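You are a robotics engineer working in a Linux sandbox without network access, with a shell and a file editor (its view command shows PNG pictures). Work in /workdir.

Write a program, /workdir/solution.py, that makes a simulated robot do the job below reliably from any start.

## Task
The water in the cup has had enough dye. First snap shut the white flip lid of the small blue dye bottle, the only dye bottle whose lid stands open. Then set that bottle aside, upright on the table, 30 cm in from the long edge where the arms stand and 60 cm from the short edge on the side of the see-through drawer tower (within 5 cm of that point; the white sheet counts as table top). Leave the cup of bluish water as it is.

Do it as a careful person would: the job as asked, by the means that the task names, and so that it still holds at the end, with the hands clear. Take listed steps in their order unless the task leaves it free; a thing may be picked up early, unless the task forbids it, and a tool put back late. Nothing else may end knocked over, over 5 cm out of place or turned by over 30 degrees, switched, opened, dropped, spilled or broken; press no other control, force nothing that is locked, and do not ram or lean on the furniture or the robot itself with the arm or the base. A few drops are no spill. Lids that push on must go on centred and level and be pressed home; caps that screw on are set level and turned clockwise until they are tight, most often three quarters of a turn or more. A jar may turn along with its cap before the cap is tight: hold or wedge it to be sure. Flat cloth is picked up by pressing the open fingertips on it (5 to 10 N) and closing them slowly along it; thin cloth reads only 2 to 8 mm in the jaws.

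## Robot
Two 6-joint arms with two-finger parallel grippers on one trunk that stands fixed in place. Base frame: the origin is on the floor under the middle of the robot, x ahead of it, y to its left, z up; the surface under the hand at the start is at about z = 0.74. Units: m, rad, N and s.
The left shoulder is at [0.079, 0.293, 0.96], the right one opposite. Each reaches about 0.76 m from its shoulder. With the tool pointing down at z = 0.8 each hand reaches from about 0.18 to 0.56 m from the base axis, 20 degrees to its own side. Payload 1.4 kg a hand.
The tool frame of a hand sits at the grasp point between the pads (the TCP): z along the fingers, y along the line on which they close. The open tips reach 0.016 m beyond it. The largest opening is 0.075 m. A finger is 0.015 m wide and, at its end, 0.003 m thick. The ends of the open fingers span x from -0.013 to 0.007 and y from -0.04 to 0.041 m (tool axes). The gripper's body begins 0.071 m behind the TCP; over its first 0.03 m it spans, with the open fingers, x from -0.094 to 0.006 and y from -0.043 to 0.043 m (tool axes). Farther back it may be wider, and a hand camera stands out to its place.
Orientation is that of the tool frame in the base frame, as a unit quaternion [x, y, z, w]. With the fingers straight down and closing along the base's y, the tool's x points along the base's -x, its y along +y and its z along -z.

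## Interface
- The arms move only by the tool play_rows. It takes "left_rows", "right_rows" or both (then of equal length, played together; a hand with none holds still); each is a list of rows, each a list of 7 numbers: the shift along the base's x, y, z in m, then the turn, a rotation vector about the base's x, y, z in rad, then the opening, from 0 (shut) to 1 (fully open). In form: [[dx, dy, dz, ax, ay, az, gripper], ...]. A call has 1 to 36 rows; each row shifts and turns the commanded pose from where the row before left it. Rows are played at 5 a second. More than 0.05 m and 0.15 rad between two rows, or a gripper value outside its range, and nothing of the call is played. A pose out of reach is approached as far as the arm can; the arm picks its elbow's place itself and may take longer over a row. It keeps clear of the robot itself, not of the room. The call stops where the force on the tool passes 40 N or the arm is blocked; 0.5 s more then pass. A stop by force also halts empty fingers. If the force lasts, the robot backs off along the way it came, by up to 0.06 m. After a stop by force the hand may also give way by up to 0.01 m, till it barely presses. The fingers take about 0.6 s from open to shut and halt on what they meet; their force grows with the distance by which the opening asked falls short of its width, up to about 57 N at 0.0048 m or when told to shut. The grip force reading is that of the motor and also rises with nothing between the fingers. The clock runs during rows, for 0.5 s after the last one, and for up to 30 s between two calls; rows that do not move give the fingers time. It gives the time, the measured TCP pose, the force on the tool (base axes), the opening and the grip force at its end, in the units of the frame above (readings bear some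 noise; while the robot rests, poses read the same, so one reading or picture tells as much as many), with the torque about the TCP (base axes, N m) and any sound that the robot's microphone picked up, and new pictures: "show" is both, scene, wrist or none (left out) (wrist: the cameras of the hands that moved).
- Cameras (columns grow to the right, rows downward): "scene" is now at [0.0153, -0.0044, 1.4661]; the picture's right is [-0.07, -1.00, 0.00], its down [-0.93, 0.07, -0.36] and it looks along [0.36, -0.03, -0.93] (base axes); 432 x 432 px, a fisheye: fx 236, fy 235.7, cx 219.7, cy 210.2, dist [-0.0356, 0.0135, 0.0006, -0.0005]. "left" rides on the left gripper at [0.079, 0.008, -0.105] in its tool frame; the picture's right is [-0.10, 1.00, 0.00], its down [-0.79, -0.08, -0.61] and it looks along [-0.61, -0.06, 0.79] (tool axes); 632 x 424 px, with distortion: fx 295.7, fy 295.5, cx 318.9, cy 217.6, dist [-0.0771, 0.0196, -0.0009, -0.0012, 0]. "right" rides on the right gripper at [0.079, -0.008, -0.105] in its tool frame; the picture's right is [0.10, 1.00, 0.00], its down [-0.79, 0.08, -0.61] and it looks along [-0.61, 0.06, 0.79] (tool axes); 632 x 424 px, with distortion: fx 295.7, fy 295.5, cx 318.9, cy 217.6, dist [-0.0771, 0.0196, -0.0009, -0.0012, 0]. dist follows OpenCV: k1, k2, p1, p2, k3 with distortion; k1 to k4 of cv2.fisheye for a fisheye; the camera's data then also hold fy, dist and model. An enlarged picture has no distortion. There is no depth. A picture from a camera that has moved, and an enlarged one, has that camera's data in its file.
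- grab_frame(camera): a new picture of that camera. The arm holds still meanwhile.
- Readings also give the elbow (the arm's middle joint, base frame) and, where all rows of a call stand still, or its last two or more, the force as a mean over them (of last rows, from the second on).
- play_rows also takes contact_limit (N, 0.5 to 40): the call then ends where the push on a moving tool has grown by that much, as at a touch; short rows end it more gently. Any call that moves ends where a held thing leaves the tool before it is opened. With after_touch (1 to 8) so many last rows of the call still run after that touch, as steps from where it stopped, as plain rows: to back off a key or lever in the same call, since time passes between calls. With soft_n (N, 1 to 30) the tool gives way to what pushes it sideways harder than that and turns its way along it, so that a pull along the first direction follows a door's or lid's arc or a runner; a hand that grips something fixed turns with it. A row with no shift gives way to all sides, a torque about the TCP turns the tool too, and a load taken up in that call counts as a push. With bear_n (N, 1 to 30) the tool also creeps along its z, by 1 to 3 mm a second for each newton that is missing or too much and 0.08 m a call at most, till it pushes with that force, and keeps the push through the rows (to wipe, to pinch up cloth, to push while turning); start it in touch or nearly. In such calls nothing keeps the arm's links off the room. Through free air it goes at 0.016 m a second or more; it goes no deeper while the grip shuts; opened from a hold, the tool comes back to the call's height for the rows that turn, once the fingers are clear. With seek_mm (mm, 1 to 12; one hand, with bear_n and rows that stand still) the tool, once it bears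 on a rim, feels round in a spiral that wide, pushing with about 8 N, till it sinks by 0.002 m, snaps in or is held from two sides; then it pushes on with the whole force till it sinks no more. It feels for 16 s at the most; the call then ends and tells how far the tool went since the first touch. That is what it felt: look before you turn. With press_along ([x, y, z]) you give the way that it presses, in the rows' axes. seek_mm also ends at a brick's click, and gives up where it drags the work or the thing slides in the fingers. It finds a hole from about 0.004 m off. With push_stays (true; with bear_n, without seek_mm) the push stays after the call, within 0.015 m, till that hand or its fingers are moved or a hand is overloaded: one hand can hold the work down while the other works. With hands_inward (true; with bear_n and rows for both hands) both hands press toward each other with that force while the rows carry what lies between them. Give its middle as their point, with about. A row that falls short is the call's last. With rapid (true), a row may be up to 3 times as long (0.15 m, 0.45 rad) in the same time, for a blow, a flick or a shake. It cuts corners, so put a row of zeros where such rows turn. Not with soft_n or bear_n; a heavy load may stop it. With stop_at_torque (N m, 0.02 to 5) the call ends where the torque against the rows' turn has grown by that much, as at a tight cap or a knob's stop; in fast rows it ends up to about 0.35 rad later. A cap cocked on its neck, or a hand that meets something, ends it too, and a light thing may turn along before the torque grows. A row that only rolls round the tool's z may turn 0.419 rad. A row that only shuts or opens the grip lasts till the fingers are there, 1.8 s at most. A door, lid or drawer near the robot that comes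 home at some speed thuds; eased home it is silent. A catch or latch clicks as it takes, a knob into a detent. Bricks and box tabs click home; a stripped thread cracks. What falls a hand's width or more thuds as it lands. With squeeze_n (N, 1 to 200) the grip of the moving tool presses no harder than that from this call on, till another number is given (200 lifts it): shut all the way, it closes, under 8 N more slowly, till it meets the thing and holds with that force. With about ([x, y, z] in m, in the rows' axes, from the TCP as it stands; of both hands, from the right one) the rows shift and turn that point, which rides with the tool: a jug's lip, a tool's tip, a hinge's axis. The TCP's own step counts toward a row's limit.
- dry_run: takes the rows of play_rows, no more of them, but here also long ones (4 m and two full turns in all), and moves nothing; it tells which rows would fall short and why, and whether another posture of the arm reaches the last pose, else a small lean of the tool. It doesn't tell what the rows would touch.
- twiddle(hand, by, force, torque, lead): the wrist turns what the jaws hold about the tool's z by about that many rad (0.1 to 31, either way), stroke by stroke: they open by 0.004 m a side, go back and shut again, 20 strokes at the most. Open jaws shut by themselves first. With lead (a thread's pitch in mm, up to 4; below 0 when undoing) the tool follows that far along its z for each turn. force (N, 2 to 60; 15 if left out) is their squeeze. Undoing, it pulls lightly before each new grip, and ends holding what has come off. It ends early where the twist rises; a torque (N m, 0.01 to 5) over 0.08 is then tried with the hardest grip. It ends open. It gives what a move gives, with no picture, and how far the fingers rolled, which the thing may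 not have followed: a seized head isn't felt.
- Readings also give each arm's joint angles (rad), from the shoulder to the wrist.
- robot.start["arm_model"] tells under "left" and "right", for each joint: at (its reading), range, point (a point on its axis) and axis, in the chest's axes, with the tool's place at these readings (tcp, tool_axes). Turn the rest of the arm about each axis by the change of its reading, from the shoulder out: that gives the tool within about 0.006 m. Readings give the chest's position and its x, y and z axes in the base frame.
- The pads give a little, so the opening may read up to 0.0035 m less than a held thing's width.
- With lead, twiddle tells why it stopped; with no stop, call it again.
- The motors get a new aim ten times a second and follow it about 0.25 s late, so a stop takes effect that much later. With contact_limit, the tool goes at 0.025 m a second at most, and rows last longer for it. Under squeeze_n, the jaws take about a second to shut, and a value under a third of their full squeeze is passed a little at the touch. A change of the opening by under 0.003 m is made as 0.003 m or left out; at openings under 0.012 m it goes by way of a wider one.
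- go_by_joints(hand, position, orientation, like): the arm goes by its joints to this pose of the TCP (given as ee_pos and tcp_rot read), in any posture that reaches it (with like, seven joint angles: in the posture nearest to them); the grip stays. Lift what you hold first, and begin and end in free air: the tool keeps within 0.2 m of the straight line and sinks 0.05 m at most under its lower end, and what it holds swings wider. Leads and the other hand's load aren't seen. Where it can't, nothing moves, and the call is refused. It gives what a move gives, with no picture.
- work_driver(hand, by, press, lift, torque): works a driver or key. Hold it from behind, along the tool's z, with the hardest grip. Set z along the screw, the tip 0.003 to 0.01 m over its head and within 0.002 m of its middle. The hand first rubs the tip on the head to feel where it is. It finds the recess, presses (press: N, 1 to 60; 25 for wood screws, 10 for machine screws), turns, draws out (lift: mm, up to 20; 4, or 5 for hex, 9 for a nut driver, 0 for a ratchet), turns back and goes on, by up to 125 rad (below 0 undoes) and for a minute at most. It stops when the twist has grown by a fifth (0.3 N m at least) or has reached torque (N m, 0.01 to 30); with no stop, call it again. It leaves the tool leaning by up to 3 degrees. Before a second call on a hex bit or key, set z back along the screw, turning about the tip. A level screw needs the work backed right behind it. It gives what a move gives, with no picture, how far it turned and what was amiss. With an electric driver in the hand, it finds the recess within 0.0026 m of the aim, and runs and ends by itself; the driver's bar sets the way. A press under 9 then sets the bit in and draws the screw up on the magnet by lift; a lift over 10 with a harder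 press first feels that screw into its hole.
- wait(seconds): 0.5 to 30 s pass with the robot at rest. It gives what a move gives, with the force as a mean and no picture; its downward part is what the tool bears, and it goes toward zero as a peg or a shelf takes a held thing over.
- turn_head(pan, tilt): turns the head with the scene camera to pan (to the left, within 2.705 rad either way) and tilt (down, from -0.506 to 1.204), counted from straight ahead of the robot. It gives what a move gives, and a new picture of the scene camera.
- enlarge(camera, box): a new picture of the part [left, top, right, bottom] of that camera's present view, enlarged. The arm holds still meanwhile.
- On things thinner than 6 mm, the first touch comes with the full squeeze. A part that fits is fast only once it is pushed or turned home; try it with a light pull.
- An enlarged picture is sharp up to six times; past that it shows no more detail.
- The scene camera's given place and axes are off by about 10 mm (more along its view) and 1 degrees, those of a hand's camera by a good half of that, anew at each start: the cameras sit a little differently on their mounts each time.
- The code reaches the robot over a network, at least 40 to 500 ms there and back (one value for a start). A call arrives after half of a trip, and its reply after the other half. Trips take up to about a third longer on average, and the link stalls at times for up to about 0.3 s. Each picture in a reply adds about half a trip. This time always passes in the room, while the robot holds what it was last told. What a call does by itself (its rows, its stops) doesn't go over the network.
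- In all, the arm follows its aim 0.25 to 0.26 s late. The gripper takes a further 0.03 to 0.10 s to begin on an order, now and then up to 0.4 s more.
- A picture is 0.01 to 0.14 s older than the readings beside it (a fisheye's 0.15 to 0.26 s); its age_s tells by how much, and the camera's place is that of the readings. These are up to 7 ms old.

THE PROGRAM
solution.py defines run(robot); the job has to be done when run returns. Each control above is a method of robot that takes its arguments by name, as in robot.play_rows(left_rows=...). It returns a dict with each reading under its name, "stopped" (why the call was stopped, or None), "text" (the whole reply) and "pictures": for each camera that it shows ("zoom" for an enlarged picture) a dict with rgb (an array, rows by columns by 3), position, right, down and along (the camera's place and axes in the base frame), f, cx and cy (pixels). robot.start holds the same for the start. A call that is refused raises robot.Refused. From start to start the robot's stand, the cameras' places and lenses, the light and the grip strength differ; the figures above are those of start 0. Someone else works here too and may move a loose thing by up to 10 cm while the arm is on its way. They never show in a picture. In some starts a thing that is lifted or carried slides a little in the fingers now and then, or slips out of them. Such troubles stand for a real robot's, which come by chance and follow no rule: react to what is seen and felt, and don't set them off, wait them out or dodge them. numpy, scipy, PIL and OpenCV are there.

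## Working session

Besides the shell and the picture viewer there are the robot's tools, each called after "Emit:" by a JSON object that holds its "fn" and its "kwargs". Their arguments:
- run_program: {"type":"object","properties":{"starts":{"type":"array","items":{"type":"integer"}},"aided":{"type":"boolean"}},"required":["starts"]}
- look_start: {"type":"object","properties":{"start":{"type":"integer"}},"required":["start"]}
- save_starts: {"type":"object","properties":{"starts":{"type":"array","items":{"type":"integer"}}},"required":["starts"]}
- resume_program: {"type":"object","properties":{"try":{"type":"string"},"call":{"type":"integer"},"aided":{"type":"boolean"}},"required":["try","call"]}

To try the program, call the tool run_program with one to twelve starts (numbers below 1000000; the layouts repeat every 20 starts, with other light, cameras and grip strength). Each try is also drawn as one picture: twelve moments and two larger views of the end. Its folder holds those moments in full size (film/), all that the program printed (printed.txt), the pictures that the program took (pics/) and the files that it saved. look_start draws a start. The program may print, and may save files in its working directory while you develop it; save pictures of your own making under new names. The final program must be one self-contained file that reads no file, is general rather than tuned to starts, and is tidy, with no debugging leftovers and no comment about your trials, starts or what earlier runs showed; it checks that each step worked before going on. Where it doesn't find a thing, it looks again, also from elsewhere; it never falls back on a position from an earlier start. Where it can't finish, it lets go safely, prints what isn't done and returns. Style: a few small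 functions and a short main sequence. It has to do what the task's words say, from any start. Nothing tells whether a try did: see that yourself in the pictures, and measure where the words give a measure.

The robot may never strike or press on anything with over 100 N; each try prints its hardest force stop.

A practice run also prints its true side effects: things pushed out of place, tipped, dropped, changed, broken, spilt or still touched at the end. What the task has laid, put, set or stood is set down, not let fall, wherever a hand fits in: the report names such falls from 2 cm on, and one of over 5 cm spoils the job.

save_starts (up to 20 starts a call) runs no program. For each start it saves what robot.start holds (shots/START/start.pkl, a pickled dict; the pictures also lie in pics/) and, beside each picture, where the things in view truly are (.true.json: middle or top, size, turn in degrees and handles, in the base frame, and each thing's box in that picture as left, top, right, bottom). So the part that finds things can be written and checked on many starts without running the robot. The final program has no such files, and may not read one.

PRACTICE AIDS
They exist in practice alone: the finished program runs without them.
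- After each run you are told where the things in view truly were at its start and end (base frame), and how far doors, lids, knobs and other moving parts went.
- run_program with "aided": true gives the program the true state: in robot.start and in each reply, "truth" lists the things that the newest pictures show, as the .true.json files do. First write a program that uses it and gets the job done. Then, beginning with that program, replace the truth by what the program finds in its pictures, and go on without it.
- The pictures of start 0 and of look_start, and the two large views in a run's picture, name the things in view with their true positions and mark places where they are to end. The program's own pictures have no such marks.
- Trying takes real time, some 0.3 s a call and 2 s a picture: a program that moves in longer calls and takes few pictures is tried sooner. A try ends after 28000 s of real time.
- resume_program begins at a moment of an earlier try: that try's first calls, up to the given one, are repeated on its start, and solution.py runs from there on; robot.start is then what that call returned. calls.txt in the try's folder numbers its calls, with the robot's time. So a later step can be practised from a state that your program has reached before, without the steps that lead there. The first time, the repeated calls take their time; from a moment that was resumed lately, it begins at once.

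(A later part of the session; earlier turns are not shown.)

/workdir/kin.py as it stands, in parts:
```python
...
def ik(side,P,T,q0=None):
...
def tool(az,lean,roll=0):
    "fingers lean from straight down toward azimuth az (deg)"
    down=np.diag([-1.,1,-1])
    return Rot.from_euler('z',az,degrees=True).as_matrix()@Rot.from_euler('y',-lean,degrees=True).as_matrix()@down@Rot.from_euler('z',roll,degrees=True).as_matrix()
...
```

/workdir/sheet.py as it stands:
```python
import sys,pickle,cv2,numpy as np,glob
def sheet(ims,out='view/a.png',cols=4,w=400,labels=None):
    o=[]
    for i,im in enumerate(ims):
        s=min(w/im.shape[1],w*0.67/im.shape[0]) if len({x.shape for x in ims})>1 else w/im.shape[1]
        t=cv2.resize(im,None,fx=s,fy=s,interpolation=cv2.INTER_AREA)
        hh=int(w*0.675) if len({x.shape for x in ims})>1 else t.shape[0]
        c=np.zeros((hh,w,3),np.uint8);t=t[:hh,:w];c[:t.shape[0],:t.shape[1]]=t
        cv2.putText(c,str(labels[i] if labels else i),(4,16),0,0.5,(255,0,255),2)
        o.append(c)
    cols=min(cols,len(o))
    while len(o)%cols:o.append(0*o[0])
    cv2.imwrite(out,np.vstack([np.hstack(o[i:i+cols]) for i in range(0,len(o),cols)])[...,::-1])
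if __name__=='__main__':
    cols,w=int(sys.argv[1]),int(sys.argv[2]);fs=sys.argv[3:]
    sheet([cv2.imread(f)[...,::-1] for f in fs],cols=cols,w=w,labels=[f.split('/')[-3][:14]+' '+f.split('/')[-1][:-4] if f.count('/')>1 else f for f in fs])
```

Emit:
{"fn": "run_program", "kwargs": {"starts": [0], "aided": true}}

```text
start 0: the program ran to its end; ended at 32 s after 41 calls; force stops 0; side effects: blue dye lid is still touched; picture: runs/009_start0/film.png
truly, at the start (base frame, m): blue dye lid middle [0.3, 0.049, 0.816], turned to 150.0 degrees (shut 0.0, open 165.0); blue dye bottle middle [0.322, 0.06, 0.775], turned 118.0 degrees; table middle top [0.54, 0.145, 0.74], turned 90.0 degrees; bottle cap middle [0.322, 0.06, 0.805], turned 118.0 degrees; plastic cup middle [0.411, 0.128, 0.764], turned 90.0 degrees; small measuring spoon middle [0.368, 0.241, 0.745], turned 58.0 degrees; poster board middle [0.436, 0.144, 0.74], its own corners [[0.614, -0.135, 0.74], [0.614, 0.423, 0.74], [0.259, 0.424, 0.74], [0.258, -0.134, 0.74]], 100% lying open; rose scent vial middle [0.302, -0.006, 0.768], turned 115.0 degrees; big measuring spoon middle [0.445, 0.232, 0.751], turned 12.0 degrees; vial cap middle [0.325, -0.3, 0.746], turned 90.0 degrees; stir stick middle [0.66, 0.04, 0.741], turned -110.0 degrees; citric acid tub lid middle [0.302, -0.445, 0.824], turned 100.0 degrees; spare cup middle [0.72, 0.16, 0.763], turned 90.0 degrees; citric acid tub middle [0.302, -0.445, 0.784], turned 100.0 degrees; spare cup middle [0.735, 0.26, 0.763], turned 90.0 degrees
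truly, at the end (base frame, m): blue dye lid middle [0.327, 0.056, 0.825], turned to 148.4 degrees (shut 0.0, open 165.0); blue dye bottle middle [0.334, 0.063, 0.777], turned 112.0 degrees; table middle top [0.54, 0.145, 0.74], turned 90.0 degrees; bottle cap middle [0.344, 0.065, 0.806], turned 112.0 degrees; rose scent vial middle [0.302, -0.006, 0.768], turned 115.0 degrees; plastic cup middle [0.411, 0.128, 0.764], turned 90.0 degrees; poster board middle [0.436, 0.145, 0.74], its own corners [[0.614, -0.135, 0.74], [0.614, 0.423, 0.74], [0.259, 0.424, 0.74], [0.258, -0.134, 0.74]], 100% lying open; citric acid tub lid middle [0.302, -0.445, 0.824], turned 100.0 degrees; big measuring spoon middle [0.445, 0.232, 0.751], turned 12.0 degrees; vial cap middle [0.325, -0.3, 0.746], turned 90.0 degrees; citric acid tub middle [0.302, -0.445, 0.784], turned 100.0 degrees; baking soda tub lid middle [0.308, -0.555, 0.824], turned 110.0 degrees; glass mixing bowl middle [0.465, -0.435, 0.783], turned 90.0 degrees; baking soda tub middle [0.308, -0.555, 0.784], turned 110.0 degrees; stir stick middle [0.66, 0.04, 0.741], turned -110.0 degrees; spare cup middle [0.72, 0.16, 0.763], turned 90.0 degrees
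truly, parts that move: blue dye lid turns from 0 (shut) to 165 (open) degrees: 150 at the start, 148.4 to 150 on the way, 148.4 at the end
tip [-14.3 -18.9  73.9] [ -3.  -2. 208. 151.] 0.72 ('lid', 150.0, ([0.322, 0.06, 0.775], 0, 118.0))
tip [46.4  1.6 41.1] [ -4.  -0. 208. 150.] 0.78 ('lid', 150.0, ([0.322, 0.06, 0.775], 0, 118.0))
tip [53.5  0.9  4.3] [ -1.  -7. 183. 151.] 0.07 ('lid', 150.0, ([0.322, 0.06, 0.775], 0, 118.0))
tip [46.1  3.   0.3] [ -5.  -8. 193. 163.] 0.06 ('lid', 150.0, ([0.322, 0.06, 0.775], 0, 118.0))
(35, -1) tip [38.   1.8 -0.7] [ -5.  -6. 127. 163.] 0.09 ('lid', 150.0, ([0.322, 0.06, 0.775], 0, 118.0))
(31, 5) tip [35.   0.6  0.1] [ -6.  -3. 130. 163.] 0.11 ('lid', 150.0, ([0.322, 0.06, 0.775], 0, 118.0))
(27, 11) tip [35.4  2.9  2.3] [ -5.   2. 208. 150.] 0.78 ('lid', 149.3, ([0.323, 0.061, 0.775], 3, 117.0))
(23, 15) tip [35.7  2.5  4.3] [ -6.   5. 208. 149.] 0.81 ('lid', 148.8, ([0.325, 0.061, 0.776], 5, 117.0))
(18, 18) tip [21.8  1.4 13.4] [ -7.  -0. 208. 132.] 0.37 ('lid', 148.6, ([0.327, 0.062, 0.776], 9, 117.0))
(12, 19) tip [16.2  1.  14.5] [ -9.   3. 204. 133.] 0.38 ('lid', 148.5, ([0.328, 0.063, 0.776], 12, 116.0))
(6, 18) tip [ 9.9  1.4 15.2] [-10.   6. 198. 134.] 0.4 ('lid', 148.5, ([0.33, 0.064, 0.777], 16, 116.0))
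(0, 16) tip [ 3.3  1.3 13.5] [ -4.   5. 204. 135.] 0.28 ('lid', 148.5, ([0.332, 0.064, 0.777], 19, 114.0))
(-4, 13) tip [-0.   1.5 11.5] [ -5.   5. 218. 133.] 0.34 ('lid', 148.4, ([0.334, 0.063, 0.777], 21, 112.0))
```

```bash
cd /workdir; python3 sheet.py 4 380 $(ls runs/009_start0/pics/*zoom.png | sed -n '3p;4p;7p;8p'); cat > t5.py <<'EOF'
from kin import *
np.set_printoptions(precision=2,suppress=True)
for B in ([.322,.06],[.372,.06],[.322,.01],[.422,.06],[.47,.06],[.372,-.04],[.322,-.09],[.322,.16],[.28,.06]):
    C=np.array([*B,.812])
    T=tool(28,-22)
    a=ik('left',C+[0,0,0],T);b=ik('left',C+[0,0,0.06],T)
    az=np.degrees(np.arctan2(B[1]+.3,B[0]-.06))
    T2=tool(53,55,90);c=ik('right',C,T2);d=ik('right',C-T2[:,2]*0.08,T2)
    print(B,a[0],round(a[1],3),round(b[1],3),'|',c[0],round(c[1],3),round(d[1],3))
EOF
python3 t5.py
```

```text
[0.322, 0.06] [0.5  0.76 0.   1.59 1.01 1.25 0.95] 0.0 0.0 | [ 0.81  0.55  0.    2.46 -0.82  1.47  1.5 ] 0.0 0.0
[0.372, 0.06] [0.44 0.93 0.   1.28 1.17 1.27 0.9 ] 0.0 0.0 | [ 0.7   0.62  0.    2.29 -0.72  1.39  1.44] 0.0 0.0
[0.322, 0.01] [0.6  0.84 0.   1.44 1.05 1.23 1.06] 0.0 0.0 | [ 0.68  0.49  0.    2.6  -0.9   1.37  1.43] 0.0 0.0
[0.422, 0.06] [0.4  1.16 0.   0.83 1.4  1.28 0.85] 0.0 0.005 | [ 0.62  0.7   0.    2.11 -0.6   1.32  1.39] 0.0 0.0
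[0.47, 0.06] [0.36 1.34 0.   0.45 1.54 1.28 0.84] 0.017 0.028 | [ 0.55  0.79  0.    1.9  -0.48  1.27  1.35] 0.0 0.0
[0.372, -0.04] [0.63 1.16 0.   0.82 1.33 1.23 1.08] 0.0 0.0 | [ 0.44  0.51  0.    2.52 -0.79  1.18  1.28] 0.0 0.0
[0.322, -0.09] [0.77 1.1  0.   0.94 1.22 1.21 1.23] 0.0 0.0 | [ 0.33  0.4   0.    2.79 -0.92  1.1   1.2 ] 0.0 0.0
[0.322, 0.16] [0.25 0.66 0.   1.78 0.99 1.31 0.71] 0.0 0.0 | [ 0.99  0.7   0.    2.1  -0.62  1.62  1.61] 0.0 0.0
[0.28, 0.06] [0.55 0.64 0.   1.81 0.9  1.24 1.01] 0.0 0.0 | [ 0.91  0.51  0.    2.57 -0.9   1.56  1.56] 0.0 0.0
```

View /workdir/view/a.png

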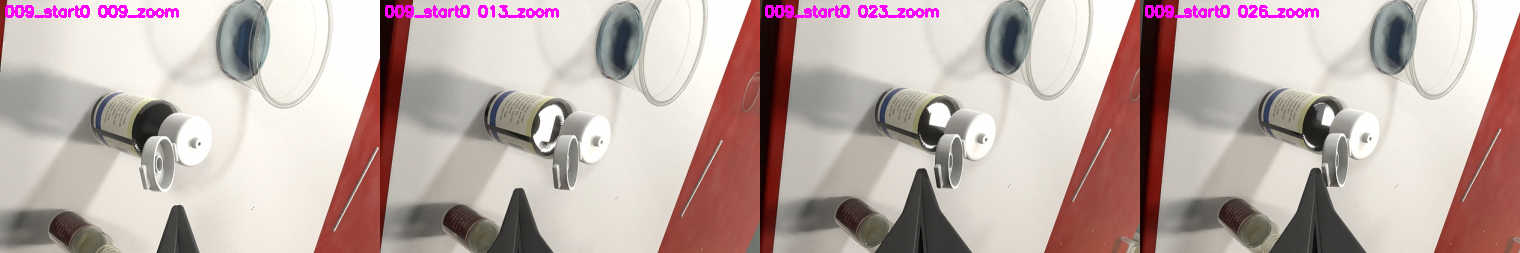

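```bash
cd /workdir && ls && cat base.py && cat vis.py && cat exp.py && cat build.sh
```

```text
base.py
build.sh
exp.py
fits.pkl
kin.py
ov.py
pics
runs
sheet.py
shots
solution.py
start0
t1.py
t2.py
t3.py
t4.py
t5.py
view
vis.py
import numpy as np, pickle, cv2
from scipy.spatial.transform import Rotation as Rot
np.set_printoptions(precision=4,suppress=True,linewidth=200)
def tool(az,lean,roll=0):
    down=np.diag([-1.,1,-1])
    return Rot.from_euler('z',az,degrees=True).as_matrix()@Rot.from_euler('y',-lean,degrees=True).as_matrix()@down@Rot.from_euler('z',roll,degrees=True).as_matrix()
def project(cam,P):
    P=np.atleast_2d(P)
    R=np.array([cam['right'],cam['down'],cam['along']])
    c=(P-cam['position'])@R.T
    xy=c[:,:2]/c[:,2:]
    if cam.get('model')=='fisheye':
        r=np.linalg.norm(xy,axis=1,keepdims=True);th=np.arctan(r);k=cam['dist']
        xy=xy/np.maximum(r,1e-9)*th*(1+k[0]*th**2+k[1]*th**4+k[2]*th**6+k[3]*th**8)
    elif cam.get('model')=='radial':
        k=cam['dist'];r2=(xy**2).sum(1,keepdims=True);x,y=xy[:,:1],xy[:,1:]
        xy=xy*(1+k[0]*r2+k[1]*r2**2+k[4]*r2**3)+np.hstack([2*k[2]*x*y+k[3]*(r2+2*x*x),k[2]*(r2+2*y*y)+2*k[3]*x*y])
    return xy*[cam['f'],cam.get('fy',cam['f'])]+[cam['cx'],cam['cy']]
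class H:
    def __init__(s,robot):
        s.verbose=0;s.r=robot;s.last=robot.start;s.log=[]
        s.cmd={h:s.pose(h) for h in('left','right')};s.grip={'left':1.,'right':1.}
        s.pics=dict(robot.start['pictures'])
    def pose(s,h):
        return np.array(s.last[h+'_ee_pos']),Rot.from_quat(s.last[h+'_tcp_rot']).as_matrix()
    def took(s,r):
        if 'left_ee_pos' in r: s.last=r
        s.pics.update(r.get('pictures',{}))
        return r
    def go(s,h,P,T=None,grip=None,step=0.03,hold=1,**kw):
        p0,T0=s.cmd[h]
        T=T0 if T is None else T
        if grip is not None:s.grip[h]=grip
        d=np.array(P)-p0;w=Rot.from_matrix(T@T0.T).as_rotvec()
        n=int(max(1,np.ceil(np.linalg.norm(d)/step),np.ceil(np.linalg.norm(w)/0.12)))
        rows=[[*(d/n),*(w/n),s.grip[h]]]*n+[[0]*6+[s.grip[h]]]*hold
        r=s.took(s.r.play_rows(**{h+'_rows':[[float(x) for x in row] for row in rows]},**kw))
        p,t=s.pose(h)
        s.cmd[h]=(p,t) if r['stopped'] or np.linalg.norm(p-P)>0.02 else (np.array(P),T)
        if r['stopped']: print(r['stopped'])
        if s.verbose: print(h,'to',np.array(P),'err',p-P,'rot',np.degrees(Rot.from_matrix(t@T.T).as_rotvec()).round(1),'F',r[h+'_contact_force'],r['stopped'])
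        return r
    def zoom(s,c,P,half,name=None):
        u,v=project(s.pics[c],P)[0]
        W,Hh=(432,432) if c=='scene' else (632,424)
        half=min(half,Hh/2-1);hx=half*W/Hh
        u=np.clip(u,hx,W-hx);v=np.clip(v,half,Hh-half)
        r=s.r.enlarge(camera=c,box=[int(u-hx),int(v-half),int(u+hx),int(v+half)])
        z=r['pictures']['zoom']
        s.log.append(dict(name=name,cam=c,pic=z,truth=r.get('truth'),state={k:v for k,v in s.last.items() if k not in('pictures','truth')}))
        return z
    def snap(s,c,name=None):
        r=s.took(s.r.grab_frame(camera=c))
        s.log.append(dict(name=name,cam=c,pic=r['pictures'][c],truth=r.get('truth'),state={k:v for k,v in s.last.items() if k not in('pictures','truth')}))
        return r['pictures'][c]
    def save(s,name='log.pkl'):
        pickle.dump(s.log,open(name,'wb'))
def thing(r,name):
    for t in r['truth']:
        if t['name']==name:return t
from base import *
from scipy.optimize import least_squares
from scipy.ndimage import map_coordinates
UP=np.array([0,0,1.])
MM=0.001
TIP=0.016
CAP_TOP=0.0714
HINGE=np.array([0.0125,0,0.00065])
def unit(v): return v/np.linalg.norm(v,axis=-1,keepdims=True)
def rot(v): return Rot.from_rotvec(v).as_matrix()
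def ring(r,z,n=48):
    a=np.linspace(0,2*np.pi,n,endpoint=False)
    return np.c_[r*np.cos(a),r*np.sin(a),np.full(n,z)]*MM
# name: circle (origin in the middle of the cap's top), sign of the brightness step outward
BODY={'label foot':(ring(15.7,-65.1),-1),'stripe foot':(ring(15.7,-62.7),1),'stripe top':(ring(15.7,-57.5),-1),'label top':(ring(15.7,-27.9),1),
      'cap foot':(ring(11.5,-13.2),-1),'cap top':(ring(11.5,0),0),'spout':(ring(0.85,3.5,12),1)}
LID={'rim':(ring(11.5,0.65),0),'inner rim':(ring(10.6,0.65),0),'lid top':(ring(11.5,5.95),0)}
def axes(x): return rot([x[3],x[4],0])@rot(UP*x[5])
def curves(x):
    R=axes(x);L=rot([0,x[6],0])
    out={k:p@R.T+x[:3] for k,(p,_) in BODY.items()}
    out.update({k:((p-HINGE)@L.T+HINGE)@R.T+x[:3] for k,(p,_) in LID.items()})
    return out
def hull(uv): return cv2.convexHull(uv.astype(np.float32))
def covered(outline,uv):
    h=hull(outline)
    return np.array([cv2.pointPolygonTest(h,(a,b),True)>-2 for a,b in uv.tolist()])
def normals(uv):
    t=unit(np.roll(uv,-1,-2)-np.roll(uv,1,-2));n=np.stack([t[...,1],-t[...,0]],-1)
    return n*np.sign(((uv-uv.mean(-2,keepdims=True))*n).sum((-1,-2),keepdims=True))
def visible(cam,x,lid=True):
    c=curves(x);uv={k:project(cam,v) for k,v in c.items()};vis={}
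    facing={k:(unit(p-p.mean(0))*unit(cam['position']-p)).sum(1) for k,p in c.items()}
    for k in BODY:
        vis[k]=np.full(len(c[k]),True) if k in('cap top','spout') else facing[k]>(0.02 if k=='cap foot' else 0.15)
        if k.startswith(('label','stripe')): vis[k]&=~covered(np.r_[uv['cap foot'],uv['cap top']],uv[k])
        if lid: vis[k]&=~covered(np.r_[uv['rim'],uv['lid top']],uv[k])
    if lid:
        from_inside=(c['rim'].mean(0)-c['lid top'].mean(0))@(cam['position']-c['rim'].mean(0))>0
        vis['rim']=from_inside|(facing['rim']>0.02)
        vis['inner rim']=np.full(48,from_inside)
        vis['lid top']=(facing['lid top']>0.02)|(not from_inside)
    return vis
def sample(g,uv): return map_coordinates(g,[uv[...,1],uv[...,0]],order=1,mode='nearest')
def log_grey(cam): return cv2.GaussianBlur(np.log(cam['rgb'][...,:2].mean(2).astype(np.float32)+25),(0,0),0.8)
def match_edges(cam,g,x,reach,lid):
    c=curves(x);out=[];s=np.arange(-reach,reach+0.01,0.25)
    for k,seen in visible(cam,x,lid).items():
        uv=project(cam,c[k]);n=normals(uv)[seen,None];pts=uv[seen,None]+n*s[:,None]
        step=sample(g,pts+0.7*n)-sample(g,pts-0.7*n);sign={**BODY,**LID}[k][1]
        step=step*sign if sign else np.abs(step)
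        best=np.arange(len(pts)),(step*np.exp(-0.5*(s/reach)**2)).argmax(1)
        out.append((k,seen,pts[best],n[:,0],np.clip(step[best]/0.08,0,1)))
    return out
def misfit(cam,x,edges):
    c=curves(x)
    return [((project(cam,c[k][seen])-q)*n).sum(1) for k,seen,q,n,w in edges]
def fit(cam,g,x,reaches,lid):
    x0=x.copy();slack=np.array([30*MM]*3+[0.04]*2+[0.3]*2)
    for r in reaches:
        e=match_edges(cam,g,x,r,lid);w=np.concatenate([m[4] for m in e])
        x=least_squares(lambda y:np.r_[np.concatenate(misfit(cam,y,e))*w,0.3*(y-x0)/slack],x,loss='cauchy',f_scale=r/4,x_scale=slack,max_nfev=8).x
    e=match_edges(cam,g,x,3,lid)
    return x,{m[0]:m[4]*(np.abs(d)<0.8) for m,d in zip(e,misfit(cam,x,e))}
def search_lid(cam,g,x,yaws=np.arange(0,360,4),angles=np.arange(0,170,5)):
    rim=np.array([p for p,_ in LID.values()])[[0,2],::2]
    L=rot(np.radians(angles)[:,None]*[0,1,0]);Y=rot([x[3],x[4],0])@rot(np.radians(yaws)[:,None]*UP)
    p=np.einsum('aij,cnj->acni',L,rim-HINGE)+HINGE
    p=np.einsum('yij,acnj->yacni',Y,p)+x[:3]
    uv=project(cam,p.reshape(-1,3)).reshape(*p.shape[:-1],2);n=normals(uv)
    eye=cam['position']-p;mid=p.mean(-2,keepdims=True)
    near=((mid-mid[:,:,::-1])*eye).sum(-1)>0
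    seen=near|(((p-mid)*eye).sum(-1)>0)
    step=np.abs(sample(g,uv+1.0*n)-sample(g,uv-1.0*n))
    sc=(np.tanh(step/0.15)*seen).sum((2,3))/seen.sum((2,3))
    i,j=np.unravel_index(sc.argmax(),sc.shape)
    return np.r_[x[:5],np.radians([yaws[i],angles[j]])],sc
def paint(cam,x):
    c=curves(x);im=np.zeros_like(cam['rgb']);mask=np.zeros(im.shape[:2],np.uint8)
    cream,blue,dark,white=(195,195,175),(60,80,150),(35,35,35),(215,215,215)
    for a,b,col in(('label foot','stripe foot',cream),('stripe foot','stripe top',blue),('stripe top','label top',cream),('label top','label top',dark),('cap foot','cap top',white)):
        h=(hull(project(cam,np.r_[c[a],c[b]]))*16).astype(np.int32)
        cv2.fillConvexPoly(im,h,col,cv2.LINE_AA,4);cv2.fillConvexPoly(mask,h,1,8,4)
    return im,mask
def candidates(cam,x,n=4):
    im,mask=paint(cam,x);a,b,w,h=cv2.boundingRect(mask);cut=np.s_[b:b+h,a:a+w]
    r=cv2.matchTemplate(cam['rgb'].astype(np.float32),im[cut].astype(np.float32),cv2.TM_CCOEFF_NORMED,mask=mask[cut].astype(np.float32))
    r=np.nan_to_num(r,posinf=0,neginf=0);dep=(x[:3]-cam['position'])@cam['along']
    for _ in range(n):
        _,sc,_,(u,v)=cv2.minMaxLoc(r);cv2.circle(r,(u,v),min(w,h)//3,-1,-1)
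        yield np.r_[x[:3]+((u-a)*cam['right']+(v-b)*cam['down'])*dep/cam['f'],x[3:]],sc
def support(s,names): return float(np.concatenate([s[k] for k in names]).mean())
def find(cam,x,verbose=False):
    g=log_grey(cam);px=cam['f']/np.linalg.norm(x[:3]-cam['position'])*MM;res=[]
    for y,sc in candidates(cam,x):
        y,s=fit(cam,g,y,[max(2,k*px) for k in(2.5,1.5,0.8)],False)
        res.append((support(s,BODY),sc,y))
    if verbose: print([(round(a,2),round(b,2)) for a,b,_ in res],end=' ')
    y=max(res,key=lambda r:r[0])[2]
    y,sc=search_lid(cam,g,y)
    y,s=fit(cam,g,y,[3,2,2],True)
    return y,support(s,BODY),support(s,LID)
def draw(cam,x,s=2):
    im=cv2.resize(cam['rgb'],None,fx=s,fy=s,interpolation=cv2.INTER_CUBIC);vis=visible(cam,x)
    for k,p in curves(x).items():
        for u,v in project(cam,p)[vis[k]]: cv2.circle(im,(int(round((u+.5)*s-.5)),int(round((v+.5)*s-.5))),1,(255,0,0),-1)
    u,v=(project(cam,x[:3]-UP*0.02)[0]*s).astype(int);r=int(0.05*cam['f']/np.linalg.norm(x[:3]-cam['position'])*s)
    return cv2.warpAffine(im,np.array([[260/r,0,260-u*260/r],[0,260/r,260-v*260/r]]),(520,520),flags=cv2.INTER_AREA)
def finger_offset(cam,P,T,width):
    g=cv2.GaussianBlur(np.log(cam['rgb'].max(2).astype(np.float32)+25),(0,0),1.0)
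    pts=[];nor=[]
    for s in(-1,1):
        c=np.array([(5,5.5,-4),(5,2,15.3),(5,1.6,16),(5,0,16),(-5,0,16)])/1000+[0,width/2+0.001,0]
        c=P+(c*[1,s,1])@T.T
        for a,b,n in((c[0],c[1],12),(c[2],c[3],5),(c[3],c[4],10)):
            pts.append(np.linspace(a,b,n));t=unit(np.diff(project(cam,[a,b]),axis=0)[0])
            nor.append(np.tile(np.array([-t[1],t[0]])*s,(n,1)))
    pts=np.concatenate(pts);nor=np.concatenate(nor)
    v=unit(P+T[:,2]*0.015-cam['position']);ax=np.array([T[:,1],np.cross(T[:,1],v),4*v])
    best=np.zeros(3)
    for step,n,gap in((0.0005,28,2.5),(0.0001,8,1.2)):
        k=np.arange(-n,n+1);grid=best+np.stack(np.meshgrid(k,k,np.arange(-10,11)),-1).reshape(-1,3)*step@ax
        uv=project(cam,(grid[:,None]+pts).reshape(-1,3)).reshape(len(grid),-1,2)
        sc=np.tanh((sample(g,uv+gap*nor)-sample(g,uv-gap*nor))/0.5).mean(1)
        best=grid[sc.argmax()]
    return best@T,sc.max()
def state(r):
    l=thing(r,'blue dye lid');b=thing(r,'blue dye bottle')
    return ('lid',l and l['now'],b and (b['centre'],b['tilt'],b['yaw']))
def run(robot):
    h=H(robot)
    b=thing(robot.start,'blue dye bottle')
    C=np.array([*b['centre'][:2],0.812]);Z=UP;yaw=np.radians(208);U=np.array([np.cos(yaw),np.sin(yaw),0])
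    h.go('right',[0.25,-0.3,1.0],tool(0,0))
    h.go('left',C+[0,0.01,0.09],tool(-50,0),hold=3,show='wrist')
    p,T=h.pose('left');off,sc=finger_offset(h.zoom('left',p+T[:,2]*0.015,75,'tips'),p,T,h.last['left_grip_width'])
    x=np.array([*C,0,0,yaw,np.radians(150)])
    def look(x):
        h.snap('left');p,T=h.pose('left')
        cam=dict(h.zoom('left',x[:3]-Z*0.02,0.062*296/np.linalg.norm(x[:3]-h.pics['left']['position']),'b'));cam['position']=cam['position']-T@off
        y,qb,ql=find(cam,x)
        cv2.imwrite(f'fit{len(h.log):03d}.png',draw(cam,y)[...,::-1])
        if qb>0.4:x=y;x[5]=yaw
        print('tip',((p+T[:,2]*0.016-x[:3])@axes(x)*1000).round(1),np.degrees(y[3:]).round(0),round(qb,2),state(h.log[-1]))
        return x
    x=look(x)
    T=Rot.from_rotvec(-np.cross(U,Z)*np.radians(40)).as_matrix()@tool(208+90,0)
    def at(u,z):
        R=axes(x);p,t=h.pose('left');tip=p+t[:,2]*0.016
        tilt=Rot.from_rotvec([x[3],x[4],0]).as_matrix()
        return tip+tilt.T@(x[:3]+R@[u/1000,0,z/1000]-tip)-T[:,2]*0.016
    h.go('left',at(55,40),T,grip=0,hold=2);x=look(x)
    h.go('left',at(55,0),T,hold=2,step=0.01);x=look(x)
    h.go('left',at(42,-3),T,hold=2,step=0.004);x=look(x)
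    pts=[(42,-3),(35,-1),(31,5),(27,11),(23,15),(18,18),(12,19),(6,18),(0,16),(-4,13)]
    R=Rot.from_rotvec(Z*x[5]).as_matrix()
    for a,b_ in zip(pts,pts[1:]):
        d=R@[(b_[0]-a[0])/1000,0,(b_[1]-a[1])/1000]
        h.go('left',h.cmd['left'][0]+d,step=0.003)
        print(b_,end=' ')
        look(x)
    h.save()
cat base.py > solution.py; grep -v '^from base' vis.py >> solution.py; cat exp.py >> solution.py
```

```bash
cd /workdir && cat kin.py sheet.py t4.py && ls runs runs/009_start0 runs/009_start0/pics | head -80
```

```text
import numpy as np, pickle
from scipy.spatial.transform import Rotation as Rot
from scipy.optimize import least_squares
D=pickle.load(open('/workdir/shots/0/start.pkl','rb'))
M=D['arm_model']
CH=np.array([0,0,0.96])
def fk(side,q,full=False):
    m=M[side]
    R=np.eye(3);t=np.zeros(3);pts=[]
    for i in range(7):
        a=np.array(m['axis'][i]);p=np.array(m['point'][i])
        pts.append(R@p+t+CH)
        if np.linalg.norm(a)<0.1: continue
        Ri=Rot.from_rotvec(a/np.linalg.norm(a)*(q[i]-m['at'][i])).as_matrix()
        t=t+R@(p-Ri@p);R=R@Ri
    P=R@np.array(m['tcp'])+t+CH
    T=R@np.array(m['tool_axes']).T
    return (P,T,pts) if full else (P,T)
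def ik(side,P,T,q0=None):
    m=M[side];rg=np.array(m['range']);idx=[0,1,3,4,5,6]
    q0=np.array(m['at'] if q0 is None else q0)
    def f(x):
        q=np.zeros(7);q[idx]=x
        p,t=fk(side,q)
        return np.r_[p-P,0.2*Rot.from_matrix(t@T.T).as_rotvec()]
    s=least_squares(f,np.clip(q0[idx],rg[idx,0]+1e-3,rg[idx,1]-1e-3),bounds=(rg[idx,0],rg[idx,1]))
    q=np.zeros(7);q[idx]=s.x
    return q,np.linalg.norm(s.fun)
def tool(az,lean,roll=0):
    "fingers lean from straight down toward azimuth az (deg)"
    down=np.diag([-1.,1,-1])
    return Rot.from_euler('z',az,degrees=True).as_matrix()@Rot.from_euler('y',-lean,degrees=True).as_matrix()@down@Rot.from_euler('z',roll,degrees=True).as_matrix()
if __name__=='__main__':
    np.set_printoptions(precision=2,suppress=True)
    for side,sy in(('left',.3),('right',-.3)):
      for P in ([.322,.06,.775],[.372,.06,.775],[.55,-.02,.775],[.6,-.02,.775],[.55,-.07,.775]):
        az=np.degrees(np.arctan2(P[1]-sy,P[0]-.06))
        print(side,P,round(az),[(l,round(ik(side,np.array(P),tool(az,l))[1],3),round(ik(side,np.array(P),tool(az,l))[0][3],2)) for l in (0,15,30,45,60)])
import sys,pickle,cv2,numpy as np,glob
def sheet(ims,out='view/a.png',cols=4,w=400,labels=None):
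    o=[]
    for i,im in enumerate(ims):
        s=min(w/im.shape[1],w*0.67/im.shape[0]) if len({x.shape for x in ims})>1 else w/im.shape[1]
        t=cv2.resize(im,None,fx=s,fy=s,interpolation=cv2.INTER_AREA)
        hh=int(w*0.675) if len({x.shape for x in ims})>1 else t.shape[0]
        c=np.zeros((hh,w,3),np.uint8);t=t[:hh,:w];c[:t.shape[0],:t.shape[1]]=t
        cv2.putText(c,str(labels[i] if labels else i),(4,16),0,0.5,(255,0,255),2)
        o.append(c)
    cols=min(cols,len(o))
    while len(o)%cols:o.append(0*o[0])
    cv2.imwrite(out,np.vstack([np.hstack(o[i:i+cols]) for i in range(0,len(o),cols)])[...,::-1])
if __name__=='__main__':
    cols,w=int(sys.argv[1]),int(sys.argv[2]);fs=sys.argv[3:]
    sheet([cv2.imread(f)[...,::-1] for f in fs],cols=cols,w=w,labels=[f.split('/')[-3][:14]+' '+f.split('/')[-1][:-4] if f.count('/')>1 else f for f in fs])
from vis import *
import time,glob
from sheet import sheet
ims=[]
for f in ['runs/006_start0']+[f'runs/007_start{s}' for s in range(8)]:
  for e in pickle.load(open(f+'/log.pkl','rb')):
    if e['name'] not in('left','right','scene'): continue
    C=np.array([*[t for t in e['truth'] if t['name']=='blue dye bottle'][0]['centre'][:2],0.812])
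    t=time.time();print(f[5:],e['name'],end=' ')
    x,qb,ql=find(e['pic'],np.array([*C,0,0,0,0]),True)
    print(round(qb,2),round(ql,2),((x[:3]-C)*1000).round(),np.degrees(x[3:]).round(),round(time.time()-t,1))
    if e['name']=='scene': ims.append(draw(e['pic'],x))
sheet(ims,cols=5,w=260)
runs:
002_start1
003_start0
004_start0
005_start0
006_start0
007_start0
007_start1
007_start2
007_start3
007_start4
007_start5
007_start6
007_start7
008_start0
009_start0

runs/009_start0:
calls.txt
film
film.png
fit003.png
fit005.png
fit007.png
fit009.png
fit011.png
fit013.png
fit015.png
fit017.png
fit019.png
fit021.png
fit023.png
fit025.png
fit027.png
log.pkl
pics
printed.txt
solution.py

runs/009_start0/pics:
000_left.json
000_left.png
000_right.json
000_right.png
000_scene.json
000_scene.png
002_left.json
002_left.png
004_zoom.json
004_zoom.png
005_left.json
005_left.png
006_zoom.json
006_zoom.png
008_left.json
008_left.png
009_zoom.json
009_zoom.png
012_left.json
012_left.png
013_zoom.json
013_zoom.png
015_left.json
015_left.png
016_zoom.json
016_zoom.png
018_left.json
018_left.png
019_zoom.json
019_zoom.png
022_left.json
022_left.png
023_zoom.json
023_zoom.png
025_left.json
025_left.png
026_zoom.json
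026_zoom.png
028_left.json
028_left.png
```

View /workdir/start0/pics/000_scene.png

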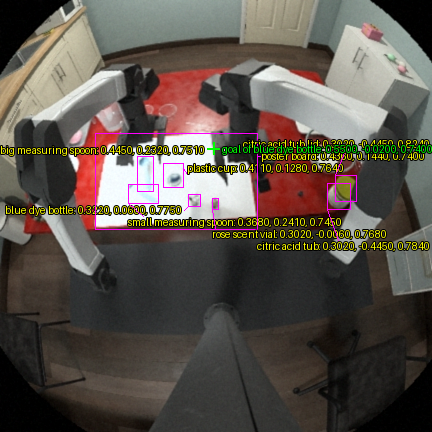

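```bash
cd /workdir && cat > t6.py <<'E'
import pickle
from sheet import sheet
ims=[];lab=[]
for f,names in(('runs/007_start1',('scene','left','right')),('runs/007_start2',('scene','left','right')),('runs/009_start0',('b',))):
    k=0
    for e in pickle.load(open(f+'/log.pkl','rb')):
        if e['name'] in names and k<6: ims.append(e['pic']['rgb']);lab.append(f[5:]+e['name']+str(e['pic']['rgb'].shape[:2]));k+=1
sheet(ims,cols=4,w=380,labels=lab)
E
python3 t6.py; nproc
```

```text
2
```

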